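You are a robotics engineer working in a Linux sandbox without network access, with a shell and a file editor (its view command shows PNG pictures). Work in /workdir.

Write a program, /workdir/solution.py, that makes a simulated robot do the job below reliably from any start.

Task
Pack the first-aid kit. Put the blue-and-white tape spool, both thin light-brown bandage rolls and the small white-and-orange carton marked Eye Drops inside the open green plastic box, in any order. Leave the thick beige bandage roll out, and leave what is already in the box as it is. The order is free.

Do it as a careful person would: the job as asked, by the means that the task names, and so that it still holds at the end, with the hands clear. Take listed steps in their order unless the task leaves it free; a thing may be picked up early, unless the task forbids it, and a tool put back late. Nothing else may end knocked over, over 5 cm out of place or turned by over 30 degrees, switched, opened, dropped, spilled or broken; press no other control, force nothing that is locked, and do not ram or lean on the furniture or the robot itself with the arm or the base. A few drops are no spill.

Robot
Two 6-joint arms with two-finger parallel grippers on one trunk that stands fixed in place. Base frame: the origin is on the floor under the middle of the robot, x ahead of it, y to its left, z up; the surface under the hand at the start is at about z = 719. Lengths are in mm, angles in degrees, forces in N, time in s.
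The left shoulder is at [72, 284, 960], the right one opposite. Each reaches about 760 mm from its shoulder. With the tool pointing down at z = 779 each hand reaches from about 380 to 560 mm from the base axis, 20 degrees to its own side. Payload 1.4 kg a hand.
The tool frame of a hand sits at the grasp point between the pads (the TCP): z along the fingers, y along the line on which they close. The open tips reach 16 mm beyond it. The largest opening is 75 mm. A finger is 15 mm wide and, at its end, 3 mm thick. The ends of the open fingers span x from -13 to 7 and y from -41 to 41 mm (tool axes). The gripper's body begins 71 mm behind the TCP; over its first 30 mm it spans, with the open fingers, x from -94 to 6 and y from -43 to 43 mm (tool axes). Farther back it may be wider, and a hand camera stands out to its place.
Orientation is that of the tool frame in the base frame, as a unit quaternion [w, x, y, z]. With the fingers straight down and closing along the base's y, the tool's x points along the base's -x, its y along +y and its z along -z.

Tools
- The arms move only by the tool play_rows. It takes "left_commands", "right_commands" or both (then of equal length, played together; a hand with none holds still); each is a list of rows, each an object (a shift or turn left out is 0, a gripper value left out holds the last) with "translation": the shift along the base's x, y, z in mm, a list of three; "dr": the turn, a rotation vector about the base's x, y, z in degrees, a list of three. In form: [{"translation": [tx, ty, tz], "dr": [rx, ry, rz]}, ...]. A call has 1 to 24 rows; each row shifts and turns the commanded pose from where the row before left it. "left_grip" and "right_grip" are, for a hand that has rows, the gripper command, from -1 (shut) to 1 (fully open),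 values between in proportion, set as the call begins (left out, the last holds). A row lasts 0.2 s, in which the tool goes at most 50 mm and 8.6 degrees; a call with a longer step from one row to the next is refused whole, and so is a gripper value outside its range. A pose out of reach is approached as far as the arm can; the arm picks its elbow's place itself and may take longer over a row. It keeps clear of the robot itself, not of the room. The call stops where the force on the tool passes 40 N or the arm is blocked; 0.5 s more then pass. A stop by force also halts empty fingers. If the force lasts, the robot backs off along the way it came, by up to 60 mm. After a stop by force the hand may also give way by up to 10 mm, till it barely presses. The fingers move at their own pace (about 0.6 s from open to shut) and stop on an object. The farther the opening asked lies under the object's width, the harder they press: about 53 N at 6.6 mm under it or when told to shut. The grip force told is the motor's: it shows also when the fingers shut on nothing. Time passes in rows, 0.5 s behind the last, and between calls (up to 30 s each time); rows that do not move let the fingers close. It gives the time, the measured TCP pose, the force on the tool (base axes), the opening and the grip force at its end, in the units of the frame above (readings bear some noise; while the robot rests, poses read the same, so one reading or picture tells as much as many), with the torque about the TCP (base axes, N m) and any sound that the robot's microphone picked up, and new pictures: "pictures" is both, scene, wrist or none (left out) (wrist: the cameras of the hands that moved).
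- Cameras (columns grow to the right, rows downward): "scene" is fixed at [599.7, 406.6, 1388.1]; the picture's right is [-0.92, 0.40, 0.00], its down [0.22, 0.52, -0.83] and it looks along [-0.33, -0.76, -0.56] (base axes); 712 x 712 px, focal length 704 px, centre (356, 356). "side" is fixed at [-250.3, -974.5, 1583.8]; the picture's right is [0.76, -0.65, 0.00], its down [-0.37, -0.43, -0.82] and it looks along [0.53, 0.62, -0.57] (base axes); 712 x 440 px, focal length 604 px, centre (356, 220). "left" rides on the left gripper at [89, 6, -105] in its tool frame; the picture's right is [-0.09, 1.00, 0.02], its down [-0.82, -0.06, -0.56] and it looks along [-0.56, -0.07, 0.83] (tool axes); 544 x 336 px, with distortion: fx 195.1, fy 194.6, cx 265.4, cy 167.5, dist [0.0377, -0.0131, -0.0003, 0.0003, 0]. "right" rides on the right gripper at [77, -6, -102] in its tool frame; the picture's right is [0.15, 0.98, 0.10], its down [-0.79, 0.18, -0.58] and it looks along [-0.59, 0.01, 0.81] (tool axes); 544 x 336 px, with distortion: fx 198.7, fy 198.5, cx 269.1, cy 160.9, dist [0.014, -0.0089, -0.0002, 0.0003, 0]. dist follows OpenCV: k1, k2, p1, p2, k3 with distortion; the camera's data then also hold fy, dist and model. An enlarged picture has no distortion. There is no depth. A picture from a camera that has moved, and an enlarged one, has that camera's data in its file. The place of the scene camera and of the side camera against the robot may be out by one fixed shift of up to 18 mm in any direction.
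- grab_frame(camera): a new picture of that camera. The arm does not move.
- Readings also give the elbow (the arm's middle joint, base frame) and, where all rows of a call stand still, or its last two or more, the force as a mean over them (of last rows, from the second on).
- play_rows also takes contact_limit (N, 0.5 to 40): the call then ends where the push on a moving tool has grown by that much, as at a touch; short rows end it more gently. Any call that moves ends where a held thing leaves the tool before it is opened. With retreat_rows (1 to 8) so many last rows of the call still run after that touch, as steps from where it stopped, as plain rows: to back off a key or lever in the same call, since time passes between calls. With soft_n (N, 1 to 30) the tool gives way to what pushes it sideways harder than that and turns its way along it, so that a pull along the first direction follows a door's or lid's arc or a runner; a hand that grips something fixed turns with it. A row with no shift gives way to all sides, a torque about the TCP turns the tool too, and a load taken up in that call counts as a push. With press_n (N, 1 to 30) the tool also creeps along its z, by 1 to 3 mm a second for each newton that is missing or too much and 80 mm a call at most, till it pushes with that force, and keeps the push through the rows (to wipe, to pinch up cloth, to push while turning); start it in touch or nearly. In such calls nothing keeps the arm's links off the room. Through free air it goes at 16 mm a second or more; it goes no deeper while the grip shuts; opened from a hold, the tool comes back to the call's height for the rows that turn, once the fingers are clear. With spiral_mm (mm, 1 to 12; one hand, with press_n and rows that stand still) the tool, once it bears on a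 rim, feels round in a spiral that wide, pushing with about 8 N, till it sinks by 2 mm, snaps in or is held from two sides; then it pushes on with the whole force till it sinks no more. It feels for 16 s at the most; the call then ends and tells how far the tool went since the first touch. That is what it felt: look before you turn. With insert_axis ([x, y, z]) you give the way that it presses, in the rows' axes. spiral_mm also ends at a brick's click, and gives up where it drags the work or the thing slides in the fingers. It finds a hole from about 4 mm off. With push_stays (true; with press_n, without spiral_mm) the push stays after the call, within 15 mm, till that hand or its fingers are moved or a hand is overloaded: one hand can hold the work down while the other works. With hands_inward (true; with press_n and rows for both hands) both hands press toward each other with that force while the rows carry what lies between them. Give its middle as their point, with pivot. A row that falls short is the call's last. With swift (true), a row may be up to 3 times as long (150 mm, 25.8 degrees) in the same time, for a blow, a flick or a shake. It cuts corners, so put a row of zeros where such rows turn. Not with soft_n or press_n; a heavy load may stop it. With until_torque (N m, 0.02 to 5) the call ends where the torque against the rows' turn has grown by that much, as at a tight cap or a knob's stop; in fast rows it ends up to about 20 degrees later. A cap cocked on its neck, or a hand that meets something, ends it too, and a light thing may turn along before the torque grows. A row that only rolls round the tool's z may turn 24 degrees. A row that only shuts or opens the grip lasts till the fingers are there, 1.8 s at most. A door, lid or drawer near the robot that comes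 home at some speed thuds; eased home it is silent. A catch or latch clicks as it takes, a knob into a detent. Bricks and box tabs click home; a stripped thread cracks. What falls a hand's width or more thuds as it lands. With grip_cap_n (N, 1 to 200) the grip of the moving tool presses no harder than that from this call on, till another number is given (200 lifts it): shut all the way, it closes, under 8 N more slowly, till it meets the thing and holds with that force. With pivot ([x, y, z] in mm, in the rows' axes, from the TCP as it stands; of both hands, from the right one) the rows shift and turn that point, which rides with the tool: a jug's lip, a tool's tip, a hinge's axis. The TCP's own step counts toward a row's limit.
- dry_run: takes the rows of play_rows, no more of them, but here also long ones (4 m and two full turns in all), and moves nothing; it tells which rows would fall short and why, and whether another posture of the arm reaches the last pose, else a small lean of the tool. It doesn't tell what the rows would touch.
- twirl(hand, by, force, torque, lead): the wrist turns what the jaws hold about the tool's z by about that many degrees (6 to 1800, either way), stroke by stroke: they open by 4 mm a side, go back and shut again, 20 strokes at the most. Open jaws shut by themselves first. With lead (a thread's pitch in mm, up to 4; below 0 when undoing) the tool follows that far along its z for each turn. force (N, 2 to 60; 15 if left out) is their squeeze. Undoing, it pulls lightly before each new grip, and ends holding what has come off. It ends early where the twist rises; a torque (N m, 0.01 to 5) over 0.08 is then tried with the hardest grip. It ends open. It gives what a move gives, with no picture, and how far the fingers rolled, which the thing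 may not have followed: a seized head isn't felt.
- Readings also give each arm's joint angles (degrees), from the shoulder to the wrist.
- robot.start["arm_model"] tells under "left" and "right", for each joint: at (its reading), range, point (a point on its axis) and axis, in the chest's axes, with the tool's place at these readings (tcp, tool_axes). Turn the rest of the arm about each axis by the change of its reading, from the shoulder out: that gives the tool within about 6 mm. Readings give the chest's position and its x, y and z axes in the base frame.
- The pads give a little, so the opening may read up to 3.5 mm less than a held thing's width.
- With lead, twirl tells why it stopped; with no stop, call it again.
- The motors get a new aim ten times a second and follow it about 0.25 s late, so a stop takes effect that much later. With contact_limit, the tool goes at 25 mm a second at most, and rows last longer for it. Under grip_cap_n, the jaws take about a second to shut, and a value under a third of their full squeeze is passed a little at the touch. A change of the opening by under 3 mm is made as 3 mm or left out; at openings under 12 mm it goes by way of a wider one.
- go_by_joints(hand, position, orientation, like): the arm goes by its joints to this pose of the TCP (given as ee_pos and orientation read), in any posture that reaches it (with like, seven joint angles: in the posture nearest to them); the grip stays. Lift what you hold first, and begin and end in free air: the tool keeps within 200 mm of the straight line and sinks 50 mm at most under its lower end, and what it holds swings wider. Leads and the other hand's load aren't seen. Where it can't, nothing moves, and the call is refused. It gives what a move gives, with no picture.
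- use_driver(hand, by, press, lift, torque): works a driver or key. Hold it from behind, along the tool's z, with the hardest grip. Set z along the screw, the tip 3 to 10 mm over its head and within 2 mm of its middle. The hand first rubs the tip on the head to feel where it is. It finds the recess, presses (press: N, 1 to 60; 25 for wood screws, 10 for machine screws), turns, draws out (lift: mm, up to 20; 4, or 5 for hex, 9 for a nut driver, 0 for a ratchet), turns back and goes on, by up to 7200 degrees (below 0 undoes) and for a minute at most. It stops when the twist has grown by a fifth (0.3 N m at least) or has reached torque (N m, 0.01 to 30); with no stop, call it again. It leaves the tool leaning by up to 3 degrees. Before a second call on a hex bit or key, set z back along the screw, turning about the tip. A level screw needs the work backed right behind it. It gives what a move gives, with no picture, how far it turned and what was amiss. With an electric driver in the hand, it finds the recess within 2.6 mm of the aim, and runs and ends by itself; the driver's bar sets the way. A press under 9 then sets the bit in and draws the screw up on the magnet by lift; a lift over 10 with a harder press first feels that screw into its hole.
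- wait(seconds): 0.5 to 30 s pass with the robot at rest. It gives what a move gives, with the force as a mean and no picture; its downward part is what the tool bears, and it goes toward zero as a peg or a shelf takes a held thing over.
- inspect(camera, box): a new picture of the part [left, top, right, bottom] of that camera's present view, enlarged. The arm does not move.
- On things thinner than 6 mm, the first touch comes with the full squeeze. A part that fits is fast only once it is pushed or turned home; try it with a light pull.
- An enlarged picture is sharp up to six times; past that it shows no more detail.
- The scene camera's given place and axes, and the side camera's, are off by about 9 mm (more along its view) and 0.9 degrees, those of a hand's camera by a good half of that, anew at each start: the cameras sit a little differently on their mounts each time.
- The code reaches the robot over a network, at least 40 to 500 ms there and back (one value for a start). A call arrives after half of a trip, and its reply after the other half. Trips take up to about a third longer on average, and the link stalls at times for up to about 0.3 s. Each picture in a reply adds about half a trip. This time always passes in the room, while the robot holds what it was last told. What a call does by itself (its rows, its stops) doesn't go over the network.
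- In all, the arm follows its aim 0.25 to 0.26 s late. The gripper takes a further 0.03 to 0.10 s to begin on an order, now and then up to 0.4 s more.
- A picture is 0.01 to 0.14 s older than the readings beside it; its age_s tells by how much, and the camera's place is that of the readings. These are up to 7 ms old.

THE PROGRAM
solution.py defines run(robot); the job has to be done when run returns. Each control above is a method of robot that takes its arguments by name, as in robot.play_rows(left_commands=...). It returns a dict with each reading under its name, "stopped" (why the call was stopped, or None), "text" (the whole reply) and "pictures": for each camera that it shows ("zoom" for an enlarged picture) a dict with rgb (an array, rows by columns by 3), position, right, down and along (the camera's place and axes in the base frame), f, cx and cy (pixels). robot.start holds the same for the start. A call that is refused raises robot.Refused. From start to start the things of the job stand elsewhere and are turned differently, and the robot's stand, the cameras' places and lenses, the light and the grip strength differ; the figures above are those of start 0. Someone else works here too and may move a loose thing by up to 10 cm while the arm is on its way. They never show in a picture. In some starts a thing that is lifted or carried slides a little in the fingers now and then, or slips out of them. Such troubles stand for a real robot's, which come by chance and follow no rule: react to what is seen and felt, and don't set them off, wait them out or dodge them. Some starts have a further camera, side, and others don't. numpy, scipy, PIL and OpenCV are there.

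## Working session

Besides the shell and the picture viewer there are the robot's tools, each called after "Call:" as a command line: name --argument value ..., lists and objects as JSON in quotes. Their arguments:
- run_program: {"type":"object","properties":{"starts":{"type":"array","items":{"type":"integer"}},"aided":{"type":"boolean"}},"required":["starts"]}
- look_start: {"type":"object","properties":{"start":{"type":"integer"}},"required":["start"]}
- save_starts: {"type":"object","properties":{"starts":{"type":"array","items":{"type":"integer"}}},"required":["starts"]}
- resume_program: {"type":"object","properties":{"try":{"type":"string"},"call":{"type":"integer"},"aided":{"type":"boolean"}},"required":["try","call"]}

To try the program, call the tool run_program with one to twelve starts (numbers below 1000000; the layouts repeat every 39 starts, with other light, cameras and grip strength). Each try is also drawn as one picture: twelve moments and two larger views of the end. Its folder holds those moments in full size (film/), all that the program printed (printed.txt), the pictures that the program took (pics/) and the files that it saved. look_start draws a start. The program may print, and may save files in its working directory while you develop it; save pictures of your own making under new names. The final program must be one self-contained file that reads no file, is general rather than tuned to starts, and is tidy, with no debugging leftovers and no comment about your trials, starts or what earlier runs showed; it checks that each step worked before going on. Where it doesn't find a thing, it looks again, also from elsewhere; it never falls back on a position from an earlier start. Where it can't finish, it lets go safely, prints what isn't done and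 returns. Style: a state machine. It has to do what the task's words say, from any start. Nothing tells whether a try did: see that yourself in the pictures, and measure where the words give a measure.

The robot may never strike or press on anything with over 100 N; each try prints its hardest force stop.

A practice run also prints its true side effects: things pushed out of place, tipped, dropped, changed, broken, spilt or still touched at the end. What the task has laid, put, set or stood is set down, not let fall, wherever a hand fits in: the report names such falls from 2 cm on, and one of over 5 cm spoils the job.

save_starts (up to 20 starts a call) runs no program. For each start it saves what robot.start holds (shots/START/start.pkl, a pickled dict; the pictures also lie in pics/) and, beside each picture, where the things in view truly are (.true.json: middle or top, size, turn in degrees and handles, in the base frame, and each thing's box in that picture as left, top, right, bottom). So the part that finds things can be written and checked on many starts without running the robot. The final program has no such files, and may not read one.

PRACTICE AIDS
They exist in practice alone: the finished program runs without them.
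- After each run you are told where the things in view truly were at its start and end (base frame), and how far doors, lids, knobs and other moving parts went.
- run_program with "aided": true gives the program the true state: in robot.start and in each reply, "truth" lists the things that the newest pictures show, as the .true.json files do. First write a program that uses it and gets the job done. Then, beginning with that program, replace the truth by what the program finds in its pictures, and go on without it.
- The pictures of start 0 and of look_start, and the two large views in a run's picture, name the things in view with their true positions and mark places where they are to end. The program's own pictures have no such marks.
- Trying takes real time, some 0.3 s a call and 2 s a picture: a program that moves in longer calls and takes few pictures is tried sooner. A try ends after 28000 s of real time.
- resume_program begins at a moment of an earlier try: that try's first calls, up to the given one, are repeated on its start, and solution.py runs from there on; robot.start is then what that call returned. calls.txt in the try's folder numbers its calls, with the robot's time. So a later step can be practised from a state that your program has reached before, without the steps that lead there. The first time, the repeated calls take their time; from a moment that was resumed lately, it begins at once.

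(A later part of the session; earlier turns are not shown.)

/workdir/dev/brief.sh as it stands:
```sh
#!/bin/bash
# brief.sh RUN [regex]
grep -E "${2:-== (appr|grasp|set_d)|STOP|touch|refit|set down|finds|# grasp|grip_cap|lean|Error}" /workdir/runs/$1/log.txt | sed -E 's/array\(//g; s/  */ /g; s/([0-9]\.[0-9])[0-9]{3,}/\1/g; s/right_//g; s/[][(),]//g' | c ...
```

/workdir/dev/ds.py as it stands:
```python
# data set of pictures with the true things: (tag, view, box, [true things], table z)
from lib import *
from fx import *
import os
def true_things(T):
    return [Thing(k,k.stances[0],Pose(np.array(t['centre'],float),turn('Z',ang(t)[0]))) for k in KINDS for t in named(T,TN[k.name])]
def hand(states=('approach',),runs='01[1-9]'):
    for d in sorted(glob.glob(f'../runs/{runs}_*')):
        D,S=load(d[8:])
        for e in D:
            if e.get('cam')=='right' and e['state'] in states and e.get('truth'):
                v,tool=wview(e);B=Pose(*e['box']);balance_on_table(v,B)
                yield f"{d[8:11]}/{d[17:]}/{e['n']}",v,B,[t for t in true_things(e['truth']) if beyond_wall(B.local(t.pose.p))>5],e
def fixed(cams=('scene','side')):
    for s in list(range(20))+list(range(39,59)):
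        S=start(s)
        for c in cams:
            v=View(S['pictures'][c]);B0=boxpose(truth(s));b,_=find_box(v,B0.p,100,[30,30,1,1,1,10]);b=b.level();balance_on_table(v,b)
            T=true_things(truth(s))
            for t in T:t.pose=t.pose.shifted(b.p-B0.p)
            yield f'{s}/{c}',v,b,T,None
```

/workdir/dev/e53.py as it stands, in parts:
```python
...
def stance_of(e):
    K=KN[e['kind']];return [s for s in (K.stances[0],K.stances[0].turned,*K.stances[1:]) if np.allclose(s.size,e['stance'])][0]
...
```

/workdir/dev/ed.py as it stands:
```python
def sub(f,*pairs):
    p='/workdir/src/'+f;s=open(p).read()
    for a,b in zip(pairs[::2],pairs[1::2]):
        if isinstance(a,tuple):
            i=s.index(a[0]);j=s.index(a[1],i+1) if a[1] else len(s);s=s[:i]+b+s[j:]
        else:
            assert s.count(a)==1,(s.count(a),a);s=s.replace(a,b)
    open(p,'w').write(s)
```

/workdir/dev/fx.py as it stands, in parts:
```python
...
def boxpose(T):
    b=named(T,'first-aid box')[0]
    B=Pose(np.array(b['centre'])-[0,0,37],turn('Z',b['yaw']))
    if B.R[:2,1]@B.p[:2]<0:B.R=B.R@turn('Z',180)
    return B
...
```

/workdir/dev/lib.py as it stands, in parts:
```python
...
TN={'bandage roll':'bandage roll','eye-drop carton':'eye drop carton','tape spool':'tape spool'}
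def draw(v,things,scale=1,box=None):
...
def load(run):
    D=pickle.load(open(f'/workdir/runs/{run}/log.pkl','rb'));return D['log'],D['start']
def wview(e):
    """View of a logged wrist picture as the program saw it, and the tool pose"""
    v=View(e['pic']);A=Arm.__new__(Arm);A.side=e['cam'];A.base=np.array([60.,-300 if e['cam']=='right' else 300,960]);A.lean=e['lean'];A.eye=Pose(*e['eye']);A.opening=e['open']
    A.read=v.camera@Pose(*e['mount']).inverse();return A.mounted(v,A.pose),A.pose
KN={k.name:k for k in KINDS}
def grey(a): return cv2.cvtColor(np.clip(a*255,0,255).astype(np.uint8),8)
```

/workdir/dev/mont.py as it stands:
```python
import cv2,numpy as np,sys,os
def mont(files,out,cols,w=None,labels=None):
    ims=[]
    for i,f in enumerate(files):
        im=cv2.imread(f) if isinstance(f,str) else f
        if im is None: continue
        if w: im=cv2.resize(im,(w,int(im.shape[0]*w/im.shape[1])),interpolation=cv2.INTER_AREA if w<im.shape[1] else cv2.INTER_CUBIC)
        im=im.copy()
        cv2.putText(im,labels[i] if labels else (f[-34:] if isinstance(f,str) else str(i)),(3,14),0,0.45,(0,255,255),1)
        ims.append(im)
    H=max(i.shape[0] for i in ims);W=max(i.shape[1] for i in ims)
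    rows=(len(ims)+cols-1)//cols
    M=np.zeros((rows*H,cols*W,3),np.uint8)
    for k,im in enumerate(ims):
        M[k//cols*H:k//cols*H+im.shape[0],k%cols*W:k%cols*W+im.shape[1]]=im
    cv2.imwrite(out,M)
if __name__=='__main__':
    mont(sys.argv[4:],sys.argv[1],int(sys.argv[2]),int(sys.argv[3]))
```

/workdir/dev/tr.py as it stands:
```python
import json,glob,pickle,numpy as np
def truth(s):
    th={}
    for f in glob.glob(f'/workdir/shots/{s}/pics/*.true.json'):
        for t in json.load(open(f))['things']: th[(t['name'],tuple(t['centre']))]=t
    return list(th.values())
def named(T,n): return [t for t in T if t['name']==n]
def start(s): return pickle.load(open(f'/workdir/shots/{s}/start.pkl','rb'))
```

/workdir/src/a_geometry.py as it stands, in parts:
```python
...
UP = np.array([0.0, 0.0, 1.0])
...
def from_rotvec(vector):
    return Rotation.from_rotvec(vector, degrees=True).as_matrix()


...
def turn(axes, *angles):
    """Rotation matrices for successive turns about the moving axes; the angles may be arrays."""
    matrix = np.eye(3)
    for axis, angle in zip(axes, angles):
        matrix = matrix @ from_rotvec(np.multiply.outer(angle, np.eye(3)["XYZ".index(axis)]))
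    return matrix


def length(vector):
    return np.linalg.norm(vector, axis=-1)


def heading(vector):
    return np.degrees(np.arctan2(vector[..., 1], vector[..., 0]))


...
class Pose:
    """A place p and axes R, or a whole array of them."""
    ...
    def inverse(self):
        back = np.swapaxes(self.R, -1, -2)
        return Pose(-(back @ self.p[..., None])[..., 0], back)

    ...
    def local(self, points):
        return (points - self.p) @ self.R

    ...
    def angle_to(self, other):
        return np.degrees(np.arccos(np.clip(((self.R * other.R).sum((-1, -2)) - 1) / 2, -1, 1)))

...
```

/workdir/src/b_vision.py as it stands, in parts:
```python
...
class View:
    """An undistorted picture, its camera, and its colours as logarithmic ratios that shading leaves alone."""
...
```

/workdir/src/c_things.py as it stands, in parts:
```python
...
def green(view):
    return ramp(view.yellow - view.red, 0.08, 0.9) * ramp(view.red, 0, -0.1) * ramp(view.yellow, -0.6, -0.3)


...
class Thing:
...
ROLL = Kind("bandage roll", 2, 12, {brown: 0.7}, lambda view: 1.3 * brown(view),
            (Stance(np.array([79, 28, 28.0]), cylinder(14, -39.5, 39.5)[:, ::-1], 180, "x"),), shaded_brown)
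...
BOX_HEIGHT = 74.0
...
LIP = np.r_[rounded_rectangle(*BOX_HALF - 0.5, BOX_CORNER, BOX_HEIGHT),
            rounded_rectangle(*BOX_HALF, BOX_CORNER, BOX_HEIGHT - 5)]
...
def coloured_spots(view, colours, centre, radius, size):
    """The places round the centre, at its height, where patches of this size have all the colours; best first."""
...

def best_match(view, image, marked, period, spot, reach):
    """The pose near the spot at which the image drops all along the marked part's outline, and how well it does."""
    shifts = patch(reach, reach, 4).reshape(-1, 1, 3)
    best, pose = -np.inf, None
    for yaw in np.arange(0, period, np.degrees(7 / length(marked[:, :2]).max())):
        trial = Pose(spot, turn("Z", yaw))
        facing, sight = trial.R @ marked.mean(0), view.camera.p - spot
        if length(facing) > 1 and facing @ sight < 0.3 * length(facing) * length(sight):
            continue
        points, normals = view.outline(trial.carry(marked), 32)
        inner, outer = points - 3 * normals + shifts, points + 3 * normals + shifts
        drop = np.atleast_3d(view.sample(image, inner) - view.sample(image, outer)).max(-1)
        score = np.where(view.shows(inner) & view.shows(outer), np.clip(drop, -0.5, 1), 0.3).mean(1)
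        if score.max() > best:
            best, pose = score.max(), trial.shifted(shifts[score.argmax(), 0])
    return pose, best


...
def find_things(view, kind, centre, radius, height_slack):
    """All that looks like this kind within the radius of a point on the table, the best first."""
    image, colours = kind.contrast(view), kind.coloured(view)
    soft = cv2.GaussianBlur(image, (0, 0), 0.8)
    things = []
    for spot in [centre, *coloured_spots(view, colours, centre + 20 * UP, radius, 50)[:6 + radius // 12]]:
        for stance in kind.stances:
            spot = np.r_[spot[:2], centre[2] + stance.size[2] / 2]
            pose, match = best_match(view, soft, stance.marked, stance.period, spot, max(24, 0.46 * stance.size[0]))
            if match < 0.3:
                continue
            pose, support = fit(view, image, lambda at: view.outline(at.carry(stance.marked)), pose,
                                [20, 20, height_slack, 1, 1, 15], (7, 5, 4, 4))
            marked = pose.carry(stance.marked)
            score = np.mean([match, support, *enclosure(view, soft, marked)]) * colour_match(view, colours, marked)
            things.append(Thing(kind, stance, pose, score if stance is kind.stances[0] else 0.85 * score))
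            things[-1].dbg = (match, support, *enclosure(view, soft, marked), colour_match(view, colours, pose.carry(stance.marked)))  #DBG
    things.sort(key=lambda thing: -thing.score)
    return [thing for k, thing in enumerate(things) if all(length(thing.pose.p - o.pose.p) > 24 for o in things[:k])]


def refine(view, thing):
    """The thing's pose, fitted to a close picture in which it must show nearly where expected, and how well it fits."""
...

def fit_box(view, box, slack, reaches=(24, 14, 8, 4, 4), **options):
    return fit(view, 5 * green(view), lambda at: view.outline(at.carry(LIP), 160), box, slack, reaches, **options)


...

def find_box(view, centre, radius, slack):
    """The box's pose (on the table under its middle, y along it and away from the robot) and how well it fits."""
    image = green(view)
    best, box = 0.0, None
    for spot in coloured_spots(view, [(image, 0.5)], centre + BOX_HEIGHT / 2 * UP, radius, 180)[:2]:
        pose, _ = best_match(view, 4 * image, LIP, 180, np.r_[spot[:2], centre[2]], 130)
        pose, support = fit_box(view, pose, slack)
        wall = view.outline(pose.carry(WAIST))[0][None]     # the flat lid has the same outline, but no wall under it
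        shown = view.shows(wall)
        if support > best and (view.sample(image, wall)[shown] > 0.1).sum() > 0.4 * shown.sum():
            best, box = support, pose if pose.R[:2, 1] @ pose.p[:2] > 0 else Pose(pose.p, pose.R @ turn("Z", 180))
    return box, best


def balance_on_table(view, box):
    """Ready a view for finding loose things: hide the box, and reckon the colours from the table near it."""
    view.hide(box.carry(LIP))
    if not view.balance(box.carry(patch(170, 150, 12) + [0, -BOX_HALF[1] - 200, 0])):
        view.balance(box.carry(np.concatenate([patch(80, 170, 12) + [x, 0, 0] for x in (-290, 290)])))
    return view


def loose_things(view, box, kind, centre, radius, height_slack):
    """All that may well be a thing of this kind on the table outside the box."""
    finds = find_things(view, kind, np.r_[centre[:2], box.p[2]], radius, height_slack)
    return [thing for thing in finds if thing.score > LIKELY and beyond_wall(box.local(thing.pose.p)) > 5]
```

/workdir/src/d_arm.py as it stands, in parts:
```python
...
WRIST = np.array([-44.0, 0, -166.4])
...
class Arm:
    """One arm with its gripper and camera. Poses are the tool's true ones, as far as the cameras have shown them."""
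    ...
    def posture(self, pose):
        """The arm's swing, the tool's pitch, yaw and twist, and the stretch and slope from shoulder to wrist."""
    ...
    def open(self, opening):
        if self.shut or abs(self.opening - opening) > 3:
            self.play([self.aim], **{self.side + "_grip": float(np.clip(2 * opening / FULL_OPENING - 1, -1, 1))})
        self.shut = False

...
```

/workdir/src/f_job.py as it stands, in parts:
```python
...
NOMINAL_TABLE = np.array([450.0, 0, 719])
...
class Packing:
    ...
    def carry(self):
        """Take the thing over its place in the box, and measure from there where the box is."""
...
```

```bash
cd /workdir/dev && cat > e58.py <<'E'
from lib import *
from fx import *
D,S=load('018_start86');ims=[]
for e in [e for e in D if e.get('cam')][:2]:
    v,tool=wview(e);b,s=find_box(v,e['box'][0],200,[30,30,10,4,4,10]);print(s,e['box'][0],heading(e['box'][1][:,0]),boxpose(e['truth']).p,heading(boxpose(e['truth']).R[:,0]))
    b2,s2=fit_box(v,Pose(*e['box']),[30,30,10,4,4,10],(40,24,14,8,4,4));print(b2.p,s2)
    ims+=[draw(v,[],1,b),draw(v,[],1,b2),grey(green(v))]
mont(ims,'/workdir/view/a.png',3,None,['']*6)
E
python e58.py
```

```text
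0.5072463768115942 [ 650.4 -357.4  719.2] -128.1756827979235 [ 649.0 -366.0  723.0] -128.0
[ 657.6 -369.3  728.2] 0.9398496240601504
0.5882352941176471 [ 766.5 -406.4  677.4] 151.64981880880492 [ 649.0 -366.0  723.0] -128.0
[ 763.7 -375.9  631.0] 0.6111111111111112
```

View /workdir/view/a.png

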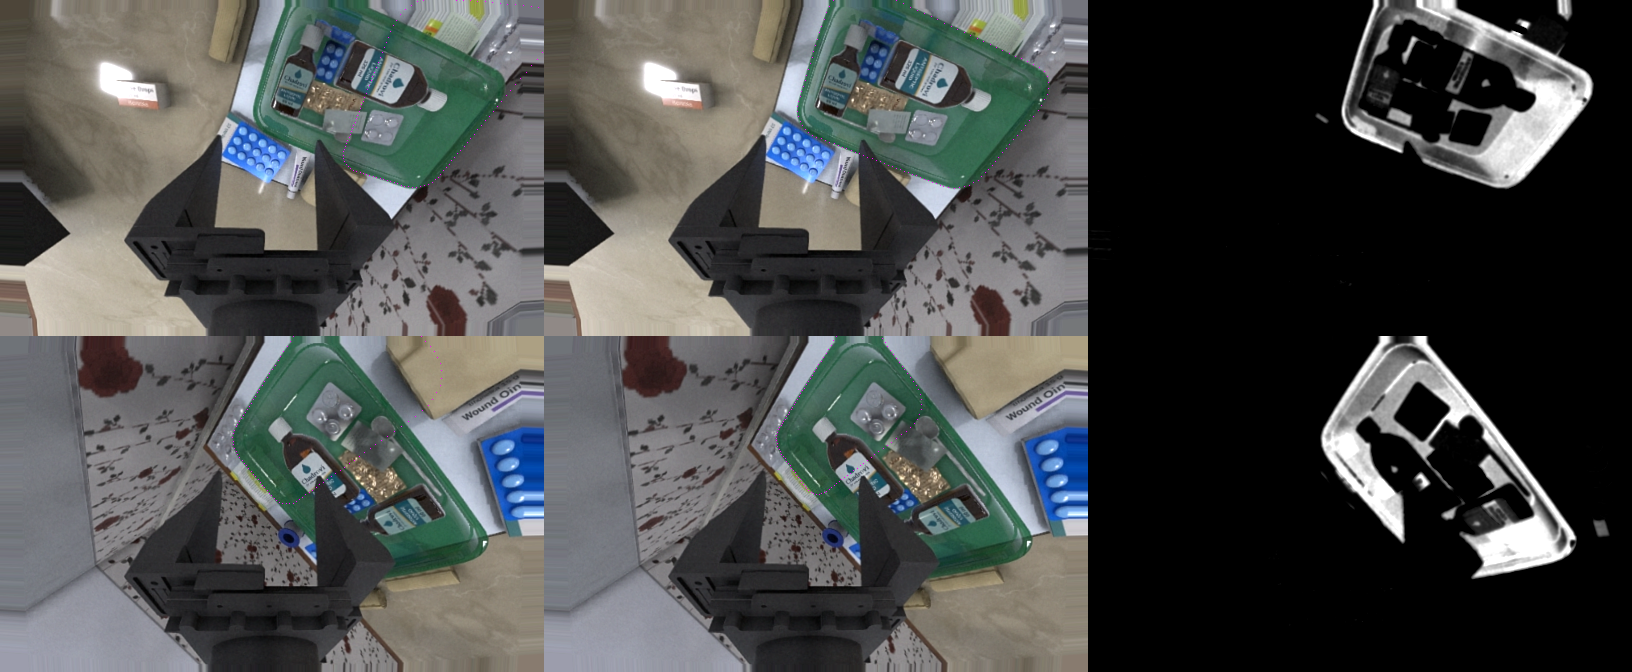

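```bash
cd /workdir/dev && cat > e59.py <<'E'
from lib import *
from fx import *
SL=[30,30,10,4,4,10];R=[];T=[];rng=np.random.default_rng(0)
for d in sorted(glob.glob('../runs/01[1-8]_*')):
    D,S=load(d[8:]);k=0
    for e in D:
        if e.get('cam')=='right' and e['state']==sys.argv[1] and named(e['truth'] or [],'first-aid box'):
            k+=1
            if k%5!=1: continue
            v,tool=wview(e);B=Pose(*e['box']);B0=boxpose(e['truth']);im=green(v)
            a=find_box(v,B.p,200,SL);b=fit_box(v,B,SL,(40,24,14,8,4,4))
            F=[fit_box(v,Pose(np.r_[s[:2],B.p[2]],turn('Z',y)),SL,(40,24,14,8,4,4)) for s in coloured_spots(v,[(im,.5)],B.p+37*UP,200,180)[:2] for y in range(0,180,30)]
            c=max(F,key=lambda f:f[1]);best=max([a,b,c],key=lambda f:f[1])
            ok=lambda f:f[0] is not None and length(f[0].p-best[0].p)<12
            R.append([best[1],*[ok(f) for f in(a,b,c)],max([f[1] for f in F+[a,b] if f[0] and length(f[0].p-best[0].p)>30]+[0]),length(best[0].p-B0.p)]);T.append(f"{d[8:11]}/{d[17:]}/{e['n']}")
R=np.array(R);print(len(R),'best',np.percentile(R[:,0],[0,1,5,20,50])*100,'fails',(1-R[:,1:4]).sum(0),'false',np.percentile(R[:,4],[50,90,99,100])*100,'err',np.percentile(R[:,5],[50,90,100]))
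print([(T[i],round(R[i,0],2)) for i in np.argsort(R[:,0])[:8]])
E
python e59.py check_box > /tmp/a.txt & python e59.py scan_box; wait; cat /tmp/a.txt
```

```text
180 best [ 63.1  76.0  85.1  89.6  94.4] fails [   2.0    3.0  178.0] false [ 53.4  63.7  71.3  76.6] err [   9.1   15.0  191.1]
[('018/86/21', np.float64(0.63)), ('017/80/6', np.float64(0.71)), ('013/8/58', np.float64(0.77)), ('016/56/54', np.float64(0.82)), ('018/86/8', np.float64(0.83)), ('011/6/52', np.float64(0.84)), ('016/57/55', np.float64(0.85)), ('016/58/62', np.float64(0.85))]
45 best [ 84.8  86.9  89.8  91.3  94.9] fails [  2.0   0.0  45.0] false [ 54.1  61.5  68.4  70.8] err [ 10.2  19.5  22.2]
[('016/78/3', np.float64(0.85)), ('014/54/4', np.float64(0.9)), ('015/49/4', np.float64(0.9)), ('013/15/4', np.float64(0.9)), ('014/43/4', np.float64(0.9)), ('013/17/4', np.float64(0.9)), ('016/53/4', np.float64(0.9)), ('015/45/3', np.float64(0.91))]
```

```bash
cd /workdir/dev && python - <<'E'
from ed import sub
sub('c_things.py','def best_match(view, image, marked, period, spot, reach):','def best_match(view, image, marked, yaws, spot, reach):',
'np.arange(0, period, np.degrees','np.arange(*yaws, np.degrees',
'''            pose, match = best_match(view, soft, stance.marked, stance.period, spot, max(24, 0.46 * stance.size[0]))
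''','''            reach = max(24, 0.46 * stance.size[0])
            pose, match = best_match(view, soft, stance.marked, (0, stance.period), spot, reach)
''',
'reaches=(24, 14, 8, 4, 4)','reaches=(36, 24, 14, 8, 4, 4)',
('def find_box','        wall ='),'''def find_box(view, centre, radius, slack, guesses=()):
    """The box's pose (on the table under its middle, y along it and away from the robot) and how well it fits."""
    image = green(view)
    spots = coloured_spots(view, [(image, 0.5)], centre + BOX_HEIGHT / 2 * UP, radius, 180)[:2]
    matches = [best_match(view, 4 * image, LIP, (yaw, yaw + 30), np.r_[spot[:2], centre[2]], 130)[0]
               for spot in spots for yaw in range(0, 180, 30)]
    best, box = 0.0, None
    for guess in [*guesses, *matches]:
        pose, support = fit_box(view, guess, slack)
''')
E
cat > e60.py <<'E'
from lib import *
from fx import *
SL=[30,30,10,4,4,10];R=[];T=[];seen=set();t0=time.time()
for d in sorted(glob.glob('../runs/01[1-8]_*')):
    D,S=load(d[8:]);k=0
    if sys.argv[1]=='fixed':
        if d[17:] in seen: continue
        seen.add(d[17:])
        for c in('scene','side'):
            b,s=find_box(View(S['pictures'][c]),NOMINAL_TABLE,700,[30,30,1,1,1,10]);B0=boxpose(S['truth'])
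            R.append([s,length(b.p-B0.p),b.angle_to(B0)]);T.append(f'{d[17:]}/{c}')
        continue
    for e in D:
        if e.get('cam')=='right' and e['state'] in('scan_box','check_box') and named(e['truth'] or [],'first-aid box'):
            k+=1
            if k%5!=1: continue
            v,tool=wview(e);B0=boxpose(e['truth']);B=Pose(*e['box']) if '86' not in d else B0
            b,s=find_box(v,B.p,200,SL);R.append([s,length(b.p-B0.p),b.angle_to(B0)]);T.append(f"{d[8:11]}/{d[17:]}/{e['n']}")
R=np.array(R);print(len(R),np.percentile(R*[100,1,1],[0,1,5,50,95,100],axis=0).T,(time.time()-t0)/len(R))
print([(T[i],round(float(R[i,0]),2)) for i in np.argsort(R[:,0])[:6]],[(T[i],R[i]) for i in np.argsort(-R[:,1])[:4]])
E
python e60.py fixed > /tmp/a.txt & python e60.py hand; wait; cat /tmp/a.txt
```

```text
217 [[  59.8   77.4   85.7   94.7   99.2  100.0]
 [   1.2    1.6    2.3    8.6   19.6   33.0]
 [   0.2    0.3    0.6    2.3    4.6    6.9]] 1.6468002279782625
[('018/86/19', 0.6), ('015/49/201', 0.75), ('013/8/201', 0.76), ('013/8/56', 0.85), ('016/78/3', 0.85), ('016/78/54', 0.85)] [('018/86/19', array([  0.6,  33.0,   6.9])), ('013/14/4', array([  1.0,  22.2,   4.5])), ('018/58/400', array([  1.0,  22.1,   2.6])), ('012/46/3', array([  1.0,  21.3,   6.4]))]Traceback (most recent call last):
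  File "/workdir/dev/e60.py", line 10, in <module>
    b,s=find_box(View(S['pictures'][c]),NOMINAL_TABLE,700,[30,30,1,1,1,10]);B0=boxpose(S['truth'])
                      ~~~~~~~~~~~~~^^^
KeyError: 'side'
```

```bash
cd /workdir/dev && sed -i "s/for c in('scene','side'):/for c in{'scene','side'}\&set(S['pictures']):/" e60.py && python e60.py fixed; bash brief.sh 018_start58 '== (appr|aim|grasp|drag).*tape|finds.*.t|# grasp|refine|at grasp|at drag|STOP' | grep -A90 -m1 'approach tape' | grep -v == | cut -c1-110
```

```text
84 [[ 48.8  52.9  56.9  77.8  93.7  95.6]
 [  2.4   3.7   4.6  17.2  37.0  46.4]
 [  0.5   0.6   0.7   2.4   6.9   8.0]] 1.241357684135437
[('44/scene', 0.49), ('18/scene', 0.54), ('49/scene', 0.54), ('5/scene', 0.56), ('8/side', 0.57), ('7/scene', 0.57)] [('50/scene', array([  0.8,  46.4,   3.2])), ('9/side', array([  0.9,  40.9,   2.6])), ('57/side', array([  0.9,  39.4,   2.1])), ('79/side', array([  0.9,  37.6,   2.4]))]
 # grasp 81 39.0 42.0  643.5 -348.1 725.9 160.0 35.0 49.0 512.0
 # finds 't' 1.0  667.9 -360.3 725.2 6.0 't' 0.67  693.2 -380.5 723.5 142.0
 # grasp 81 39.0 45.0  663.6 -355.6 735.7 155.0 34.0 49.0 510.0
 # grasp 80 39.0 45.0  663.6 -355.6 735.7 155.0 34.0 49.0 510.0
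 # finds 't' 1.0  667.2 -359.4 722.8 2.0 't' 0.7  688.9 -379.6 721.8 135.0
 # grasp 80 39.0 45.0  662.9 -354.7 733.4 155.0 35.0 49.0 510.0
 # refine 1.0 -17.2 -4.2 1.0  0.4 -1.1 -0.1
 # grasp 101 39.0 18.0  646.0 -365.7 740.1 160.0 1.0 -50.0 514.0
 # grasp 95 39.0 18.0  646.0 -365.7 740.1 160.0 1.0 -50.0 514.0
 # finds 't' 0.83  646.1 -351.9 722.0 -0.0 't' 0.36  564.8 -277.1 729.1 -51.0
 # grasp 87 39.0 42.0  641.9 -347.2 728.8 160.0 34.0 48.0 507.0
 # grasp 81 39.0 42.0  641.9 -347.2 728.8 160.0 34.0 48.0 507.0
 # finds 't' 1.0  667.6 -360.5 724.6 4.0 't' 0.41  691.3 -380.2 728.0 139.0
 # grasp 81 39.0 42.0  663.2 -356.2 735.4 155.0 31.0 46.0 511.0
 # grasp 81 39.0 42.0  663.2 -356.2 735.4 155.0 31.0 46.0 511.0
 # finds 't' 1.0  665.8 -362.5 722.2 4.0 't' 0.68  687.9 -381.7 722.2 138.0
 # grasp 86 39.0 42.0  661.4 -358.2 733.0 155.0 31.0 46.0 509.0
 # refine 1.0 -16.9 2.1 1.9  0.5 -0.9 -0.0
 # grasp 100 39.0 18.0  644.5 -363.3 740.4 160.0 2.0 -48.0 513.0
 # grasp 94 39.0 18.0  644.5 -363.3 740.4 160.0 2.0 -48.0 513.0
 # finds 't' 0.83  646.0 -352.2 722.5 0.0 't' 0.37  565.3 -276.3 729.1 -53.0
 # grasp 88 39.0 15.0  642.0 -353.9 739.3 162.0 2.0 -51.0 515.0
 # refine 0.86 -5.3 5.4 -1.8  0.1 -0.1 -0.1
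 # grasp 81 39.0 12.0  636.9 -348.5 737.6 163.0 3.0 -54.0 513.0
 # at grasp 3.9 0.3 4.6
 # grasp 79 39.0 42.0  636.8 -342.0 727.4 162.0 36.0 52.0 510.0
 # finds 't' 0.99  663.6 -375.9 723.8 -3.0 't' 0.35  687.0 -396.8 729.9 142.0
 # grasp 117 101 112 142 387 387 39.0 48.0  659.7 -370.7 738.1 156.0 39.0 53.0 510.0
 # grasp 116 102 112 142 387 387 39.0 48.0  659.7 -370.7 738.1 156.0 39.0 53.0 510.0
 # finds 't' 0.99  664.2 -375.6 722.7 -1.0 't' 0.34  685.9 -396.9 729.6 137.0
 # grasp 109 39.0 45.0  660.1 -370.6 737.2 156.0 35.0 51.0 511.0
 # refine 1.0 -21.1 -3.4 0.7 -0.4 -1.6 0.1
 # grasp 111 39.0 20.0  638.4 -379.6 739.5 159.0 3.0 -42.0 507.0
 # grasp 105 39.0 20.0  638.4 -379.6 739.5 159.0 3.0 -42.0 507.0
 # finds 't' 0.69  640.6 -364.1 721.4 3.0 't' 0.39  563.8 -276.9 728.9 -52.0
 # grasp 93 39.0 15.0  636.5 -365.3 738.2 162.0 4.0 -46.0 514.0
 # refine 0.0 -1.8 4.6 -4.7 -0.0 0.1 -0.0
 # grasp 91 39.0 15.0  636.5 -365.3 738.2 162.0 4.0 -46.0 514.0
 # at grasp  3.8 -0.4 29.3
 # grasp 131 90 101 155 376 376 39.0 -16.6 25.0 -0.0  638.8 -367.6 746.3 155.0 29.0 -45.0 495.0
 # finds 't' 0.95  645.2 -365.9 725.9 1.0
 # grasp 130 94 39.0 -16.6 25.0 -0.0  642.8 -369.3 750.4 153.0 30.0 -46.0 491.0
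 # refine 0.0 -3.8 -2.3 -4.0 0.0 0.1 0.1
 # grasp 130 94 39.0 -16.6 25.0 -0.0  642.8 -369.3 750.4 153.0 30.0 -46.0 491.0
 # finds 't' 0.99  646.2 -364.4 722.4 2.0
 # grasp 112 98 39.0 -16.6 25.0 -0.0  644.3 -367.9 747.3 155.0 29.0 -45.0 501.0
 # refine 0.07  9.1 3.0 -1.1 -0.0 -0.1 -0.0
 # grasp 112 97 39.0 -16.6 25.0 -0.0  644.3 -367.9 747.3 155.0 29.0 -45.0 501.0
 # at drag  3.9 -1.6 5.2
 # grasp 106 39.0 45.0  642.5 -359.2 732.9 161.0 39.0 53.0 513.0
 # finds 't' 1.0  651.3 -363.5 725.3 2.0 't' 0.65  675.9 -388.7 722.2 130.0
 # grasp 102 39.0 45.0  647.2 -358.6 735.8 158.0 37.0 48.0 509.0
 # refine 1.0 -17.6 -0.9 -0.5 -0.4 -1.9 0.0
 # grasp 116 94 114 379 383 385 39.0 20.0  629.0 -364.7 740.8 161.0 12.0 -23.0 513.0
 # grasp 110 39.0 20.0  629.0 -364.7 740.8 161.0 12.0 -23.0 513.0
 # finds 't' 0.75  633.2 -354.9 723.8 1.0
 # grasp 108 39.0 20.0  628.7 -355.6 740.5 162.0 5.0 -29.0 514.0
 # refine 0.0 0.0 0.0 0.0 0.0 0.0 0.0
 # grasp 107 39.0 20.0  628.7 -355.6 740.5 162.0 5.0 -29.0 514.0
 # at grasp  5.6 -0.3 0.8
 # grasp 106 39.0 45.0  630.0 -349.4 738.3 166.0 41.0 60.0 514.0
 # finds 't' 1.0  647.6 -364.5 726.7 0.0 't' 0.37  672.2 -392.1 726.6 126.0
 # grasp 105 39.0 45.0  644.1 -359.1 741.3 161.0 39.0 60.0 511.0
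```

```bash
cd /workdir/dev && cat > e61.py <<'E'
# which model of the tool's lean explains the sightings best?
from lib import *
from fx import *
from ds import true_things
from scipy.optimize import least_squares
import os
if not os.path.exists('obs.pkl'):
  O={}
  for d in sorted(glob.glob('../runs/01[5-8]_*')):
    D,S=load(d[8:]);o=[]
    for e in D:
        if e.get('cam')!='right' or not e.get('truth'): continue
        v,tool=wview(e);B=Pose(*e['box']);rd=View(e['pic']).camera@Pose(*e['mount']).inverse();eye=e['eye'][0]
        if e['state'] in('scan_box','check_box') and named(e['truth'],'first-aid box'):
            b,s=fit_box(v,B,[30,30,10,4,4,10])
            if s>.85 and sum(x[0]=='box' for x in o)<24:
                for p in LIP[3:28:7]: o.append(('box',rd.p,rd.R,eye,tool.local(b.carry(p)),boxpose(e['truth']).carry(p)))
        if e['state'] in('approach','aim'):
            balance_on_table(v,B)
            for t in true_things(e['truth']):
                if t.kind.name==e['kind'] and t.kind is not ROLL and length(t.pose.p-e['thing'][0])<40:
                    F=[f for f in loose_things(v,B,t.kind,t.pose.p,30,4) if f.score>.8 and length(f.pose.p-t.pose.p)<35]
                    if F: o.append((e['state'],rd.p,rd.R,eye,tool.local(F[0].pose.p),t.pose.p))
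    O[d[8:]]=o
  pickle.dump(O,open('obs.pkl','wb'))
O=pickle.load(open('obs.pkl','rb'));base=np.array([60.,-300,960]);A=Arm.__new__(Arm);A.base=base;A.lean=np.zeros(3)
def model(name,x,rd):
    Z=turn('Z',heading(rd.p-base));p=rd.p+Z@x[3:6]
    if name=='plane': return Pose(p,from_rotvec(Z@x[:3])@rd.R)
    if name=='base': return Pose(p,from_rotvec(x[:3])@rd.R)
    if name=='tool': return Pose(p,rd.R@from_rotvec(x[:3]))
    q=A.posture(rd);R=turn('ZYXZ',*(q[:,:4]+np.r_[0,x[:3]]).T)
    if name=='joint': return Pose(p,R)
    if name=='wrist': return Pose(p+rd.R@WRIST-R@WRIST,R)
RES={}
for run,o in O.items():
    if sum(x[0]!='box' for x in o)<4: continue
    tags,P,R,E,L,T=map(np.array,zip(*o));rd=Pose(P,R);line=run
    for name in('plane','base','tool','joint','wrist'):
        def err(x):
            m=model(name,x,rd);r=(m.inverse()@Pose(T,R)).p-L;u=(L-E)/length(L-E)[:,None];return r-.8*u*(r*u).sum(1)[:,None]
        x=least_squares(lambda x:np.r_[(err(x)*np.where(tags=='box',.4,1)[:,None]).ravel(),x*.02],np.zeros(6)).x;r=length(err(x))
        RES.setdefault(name,[]).append([np.sqrt((r[tags=='box']**2).mean()),np.sqrt((r[tags!='box']**2).mean()),r.max()])
        if run[-2:] in('58','82'): print(run,name,x,np.array(RES[name][-1]))
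for k,r in RES.items(): print(k,np.mean(r,0),np.max(r,0))
E
python e61.py
```

```text
016_start58 plane [-1.4 -2.6  2.7  4.8  1.5  5.6] [  5.6   6.5  10.3]
016_start58 base [-2.0 -1.7  2.8  6.1  2.0  5.7] [  5.6   6.6  10.2]
016_start58 tool [ 1.8  0.4 -4.0  9.7  4.6  6.2] [ 5.7  4.0  9.5]
016_start58 joint [-4.1  1.1 -5.1  3.4  5.0  5.1] [ 5.0  4.0  8.3]
016_start58 wrist [-3.3  0.4 -4.9 -4.5  5.7  2.7] [ 5.1  3.9  6.9]
017_start58 plane [-0.1 -5.2  1.0  1.6 -1.5  2.0] [  7.2   5.3  11.4]
017_start58 base [-2.1 -3.9  1.0  3.6  1.2  2.1] [  8.6   5.3  13.4]
017_start58 tool [-0.9 -0.9 -2.8 11.8 -1.8  3.0] [ 10.4   5.3  18.0]
017_start58 joint [-5.4  0.0 -2.5  1.6 -1.0  2.4] [  5.5   4.5  10.8]
017_start58 wrist [-4.6 -1.6 -2.8 -9.1 -7.2  1.5] [ 4.9  4.4  8.3]
017_start82 plane [-1.1  0.4 -1.5 -0.7  2.3 -1.1] [ 2.8  3.3  5.2]
017_start82 base [-0.3 -0.9 -1.4 -3.4  1.1 -1.5] [ 2.7  3.3  4.7]
017_start82 tool [ 0.2  1.0  1.8 -0.4 -2.7 -0.6] [ 2.8  2.9  5.6]
017_start82 joint [ 0.1  1.5  1.1 -0.7  1.5 -1.3] [ 3.0  3.0  5.5]
017_start82 wrist [-0.0  0.5  1.1 -1.5  0.7 -1.5] [ 3.2  3.3  5.4]
018_start58 plane [ 1.7 -4.5  0.3  3.1 -3.6  0.6] [  9.7   5.0  14.5]
018_start58 base [-0.5 -3.2  0.4  5.5 -0.1  0.5] [ 11.3   5.1  16.9]
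018_start58 tool [-0.2 -0.3 -2.5 12.2 -0.2  1.4] [ 12.6   4.8  21.3]
018_start58 joint [-4.7 -1.0 -2.7  3.1 -2.0  1.0] [  7.0   4.4  11.7]
018_start58 wrist [-4.2 -1.9 -2.7 -7.3 -7.7  1.3] [ 5.6  4.0  8.6]
plane [ 4.9  4.3  9.3] [ 11.4   9.7  18.2]
base [ 5.3  4.0  9.2] [ 11.3   6.8  16.9]
tool [ 4.3  3.6  8.2] [ 12.6   7.7  21.3]
joint [ 4.3  3.8  8.0] [ 10.2   7.6  17.0]
wrist [ 3.8  3.7  7.0] [  9.3   7.6  17.4]
```

```bash
cd /workdir/dev && bash brief.sh 018_start58 '== grasp.*tape|at grasp|grip_cap' 130 | grep -A2 'grasp tape'; cat > e62.py <<'E'
from lib import *
from fx import *
from e53 import stance_of
ims=[];lab=[]
D,S=load(sys.argv[1])
for e in D:
    if e.get('cam')=='right' and e['kind'] and e['kind'][0]==sys.argv[2] and e['state'] in sys.argv[3:]:
        v,tool=wview(e);K=KN[e['kind']];t=Thing(K,stance_of(e),Pose(*e['thing']));balance_on_table(v,Pose(*e['box']));t.pose,t.score=refine(v,t)
        print(e['n'],e['state'],t.pose.p,[c['centre'] for c in named(e['truth'],TN[e['kind']])],e['box'][0])
        v.rgb=(v.rgb*(.6+.4*v.free[...,None])).astype(np.uint8);ims.append(draw(v,[t],1)[:220,100:440]);lab.append(f"{e['n']} {e['state']}")
mont(ims,'/workdir/view/a.png',5,None,lab)
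E
python e62.py 018_start58 t aim drag
```

```text
== grasp tape spool
 # at grasp 3.9 0.3 4.6
 253 r t=583.4 n=6 p= 641.4 -346.1 735.1 lag=-4.4 0.2 -7.4 F=-3.5 0.3 1.4 o=0.6 g=0.3 grip_cap_n=12.00 grip=-1.00 
== grasp tape spool
 # at grasp  3.8 -0.4 29.3
== grasp tape spool
 # at grasp  5.6 -0.3 0.8
 332 r t=775.0 n=6 p= 639.5 -353.4 743.2 lag= -7.5 -0.0 -10.9 F=2.0 0.9 0.9 o=0.0 g=29.2 grip_cap_n=12.00 grip=-1.00 
== grasp tape spool
 # at grasp 1.6 0.4 2.9
 386 r t=893.9 n=6 p= 603.1 -338.1 740.5 lag= -7.1 2.7 -18.8 F= 0.1 -0.4 3.4 o=41.9 g=12.7 grip_cap_n=12.00 grip=-1.00 
== grasp tape spool
 # at grasp  0.4 0.1 -0.6
 422 r t=988.3 n=6 p= 646.9 -298.3 728.9 lag=-3.6 1.7 -7.3 F=-8.1 -1.4 2.6 o=37.8 g=7.4 grip_cap_n=12.00 grip=-1.00 
221 aim [ 650.2 -364.1  723.4] [[649.0, -361.0, 727.0]] [ 578.3 -459.1  709.1]
236 aim [ 648.7 -361.7  723.7] [[649.0, -361.0, 727.0]] [ 578.3 -459.1  709.1]
244 aim [ 640.7 -346.9  720.6] [[649.0, -361.0, 727.0]] [ 578.3 -459.1  709.1]
265 aim [ 643.0 -378.6  722.9] [[642.0, -373.0, 727.0]] [ 578.3 -459.1  709.1]
273 aim [ 638.6 -359.6  716.7] [[642.0, -373.0, 727.0]] [ 578.3 -459.1  709.1]
287 aim [ 642.1 -369.4  721.2] [[641.0, -372.0, 727.0]] [ 578.3 -459.1  709.1]
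293 aim [ 641.6 -368.5  720.9] [[641.0, -372.0, 727.0]] [ 578.3 -459.1  709.1]
304 drag [ 646.2 -364.4  722.4] [[642.0, -372.0, 729.0]] [ 578.3 -459.1  709.1]
306 drag [ 646.2 -364.4  722.4] [[632.0, -361.0, 727.0]] [ 578.3 -459.1  709.1]
316 aim [ 633.7 -365.0  724.3] [[632.0, -362.0, 727.0]] [ 578.3 -459.1  709.1]
322 aim [ 633.2 -354.9  723.8] [[632.0, -362.0, 727.0]] [ 578.3 -459.1  709.1]
343 aim [ 626.8 -365.2  724.3] [[626.0, -360.0, 727.0]] [ 578.3 -459.1  709.1]
350 aim [ 626.7 -358.0  724.8] [[626.0, -360.0, 727.0]] [ 578.3 -459.1  709.1]
362 drag [ 629.9 -354.6  729.0] [[627.0, -360.0, 728.0]] [ 578.3 -459.1  709.1]
364 drag [ 629.9 -354.6  729.0] [[618.0, -348.0, 727.0]] [ 578.3 -459.1  709.1]
375 aim [ 603.6 -337.7  725.3] [[614.0, -345.0, 727.0]] [ 578.3 -459.1  709.1]
411 aim [ 649.8 -301.8  721.7] [[649.0, -304.0, 728.0]] [ 576.7 -460.5  708.9]
```

View /workdir/view/a.png

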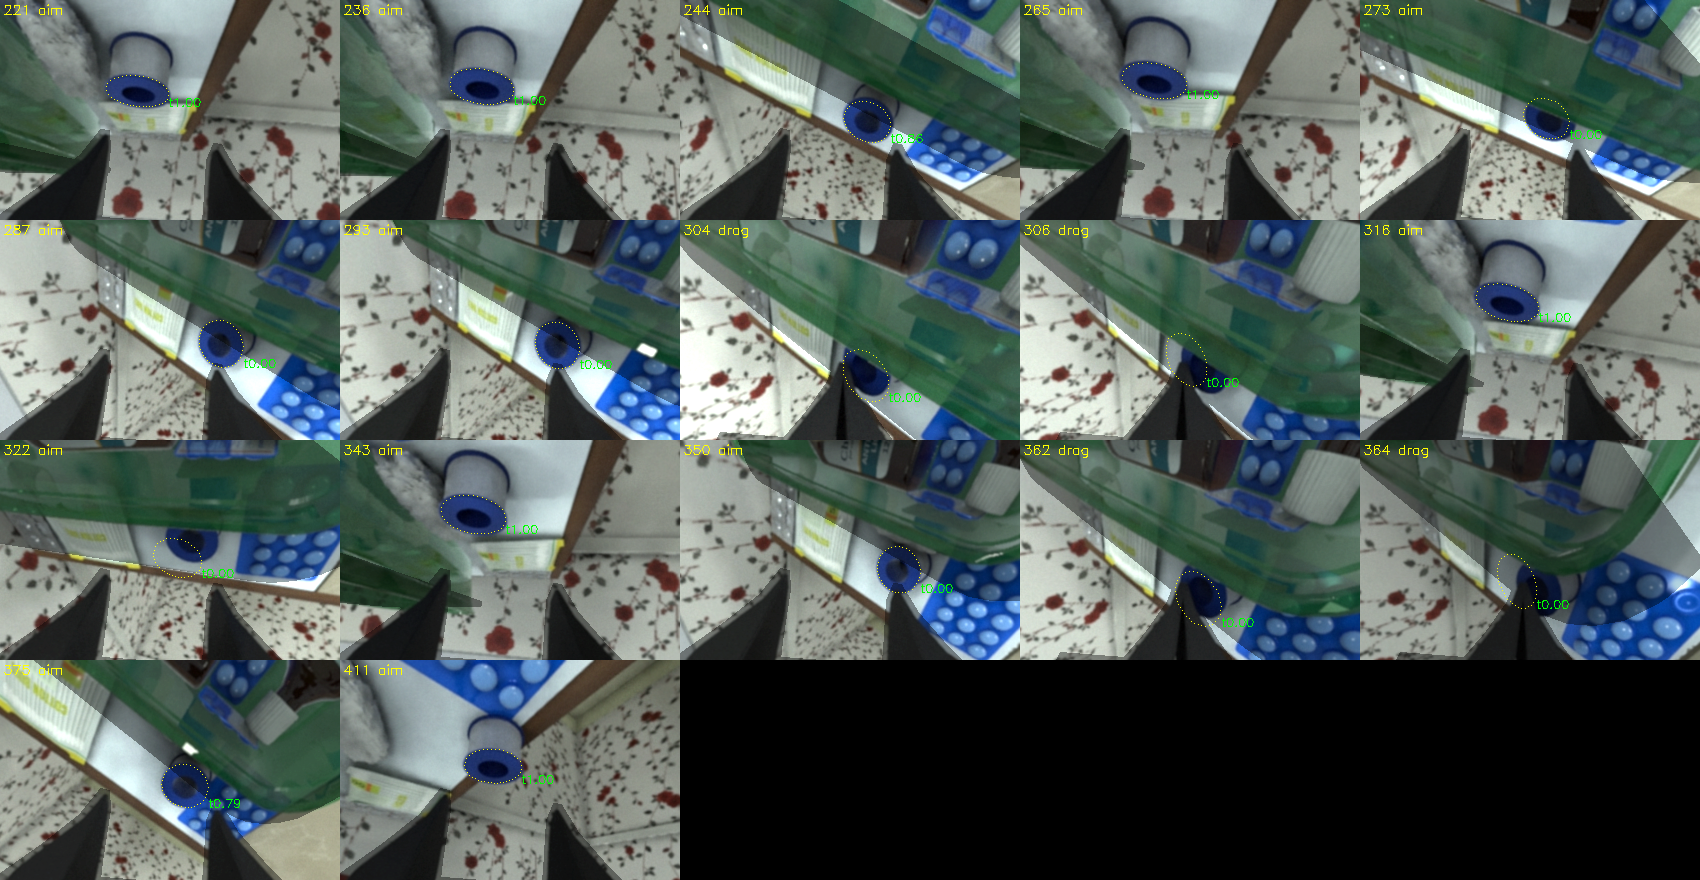

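```bash
cd /workdir/dev && cat > e63.py <<'E'
import glob,re,sys
for d in sorted(sum([glob.glob(f'../runs/{p}_*') for p in sys.argv[1:]],[]),key=lambda d:int(d[17:])%39):
    out=[];g=None;st=''
    for l in open(d+'/log.txt'):
        if l.startswith('=='):
            st=l
            if 'tape' in l and ('grasp' in l or 'drag' in l):
                c=re.search(r'\[([^\]]*)\]',g).group(1).split(',');n=re.findall(r'-?\d+\.?\d*',g)
                out.append(('D' if 'drag' in l else 'g')+f"c{c[0]} y{float(n[-3]):.0f} t{float(n[-2]):.0f}")
        if '# grasp' in l: g=l
        if 'tape' in st and 'grasp' in st and 'grip_cap' in l: out[-1]+=' o'+re.search(r' o=(\d+)',l).group(1)
    print(int(d[17:])%39,d[8:11],' | '.join(out))
E
python e63.py '01[3-8]' | awk '{k=$1; $1=""; a[k]=a[k] " //" $0} END{for(k=0;k<20;k++) print k ":" a[k]}'
```

```text
0: // 016 gc31 y13 t37 o38
1: // 016 gc61 y31 t38 o37
2: // 016 gc28 y-2 t-11 o37 // 017 gc28 y1 t12 o38 // 014 gc33 y-3 t-16 o38 // 013 gc32 y2 t14 o37
3: // 016 gc35 y7 t14 o38
4: // 017 gc95 y31 t41 o38 // 014 Dc131 y22 t-52 | Dc108 y35 t-80 | gc85 y-4 t-51 o40
5: // 017 gc37 y22 t37 o37 // 015 gc37 y16 t25 o38
6: // 015 gc62 y30 t35 o38 // 017 gc76 y32 t43 o38
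7: // 018 gc56 y31 t44 o38 | gc51 y-1 t-46 o40
8: // 015 gc47 y20 t22 o38 // 018 // 013 gc55 y24 t23 o38
9: // 017 gc78 y19 t7 o39 // 018 gc66 y38 t46 o38 | gc93 y46 t59 o38 // 015 gc86 y19 t8 o39 // 013 gc78 y17 t8 o37
10: // 015 gc66 y19 t17 o37
11: // 015 gc47 y25 t35 o38
12: // 015 gc54 y23 t25 o38 // 013 gc62 y22 t24 o37 // 016 gc56 y22 t24 o38
13: // 015 gc106 y34 t46 o38 // 014 gc90 y30 t44 o38
14: // 013 gc51 y7 t8 o37 // 016 gc46 y15 t17 o38
15: // 013 Dc120 y23 t-87 | Dc142 y23 t-86 | Dc98 y16 t-86 | gc90 y8 t-8 | gc89 y6 t-10 | gc88 y6 t-10 | gc88 y5 t-11 | gc89 y6 t-10 | gc87 y6 t-10 | gc91 y8 t-8 // 014 Dc176 y28 t-84 | Dc115 y27 t-83 | Dc95 y26 t-82 | gc82 y5 t-4 o38 // 014 Dc168 y21 t-83 | Dc123 y21 t-83 | Dc87 y20 t-82 | gc74 y9 t0 o38
16: // 016 gc69 y31 t36 o38 // 014 gc55 y34 t39 o38
17: // 017 gc81 y14 t5 o38 // 016 gc73 y17 t8 o39 // 013 gc80 y17 t8 o38
18: // 014 gc53 y19 t22 o37 // 016 gc54 y15 t16 o37 // 017 gc53 y15 t17 o37
19: // 018 gc81 y3 t-54 o0 | gc91 y4 t-46 | Dc112 y29 t-45 | gc107 y5 t-29 o0 | Dc91 y34 t-43 | gc70 y5 t-63 o41 | gc43 y19 t28 o37 // 016 gc74 y33 t47 o35 // 017 gc80 y34 t48 | gc123 y26 t12 | Dc92 y35 t-72 | gc61 y-2 t-54 o40 // 013 gc62 y-2 t-43 o40
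```

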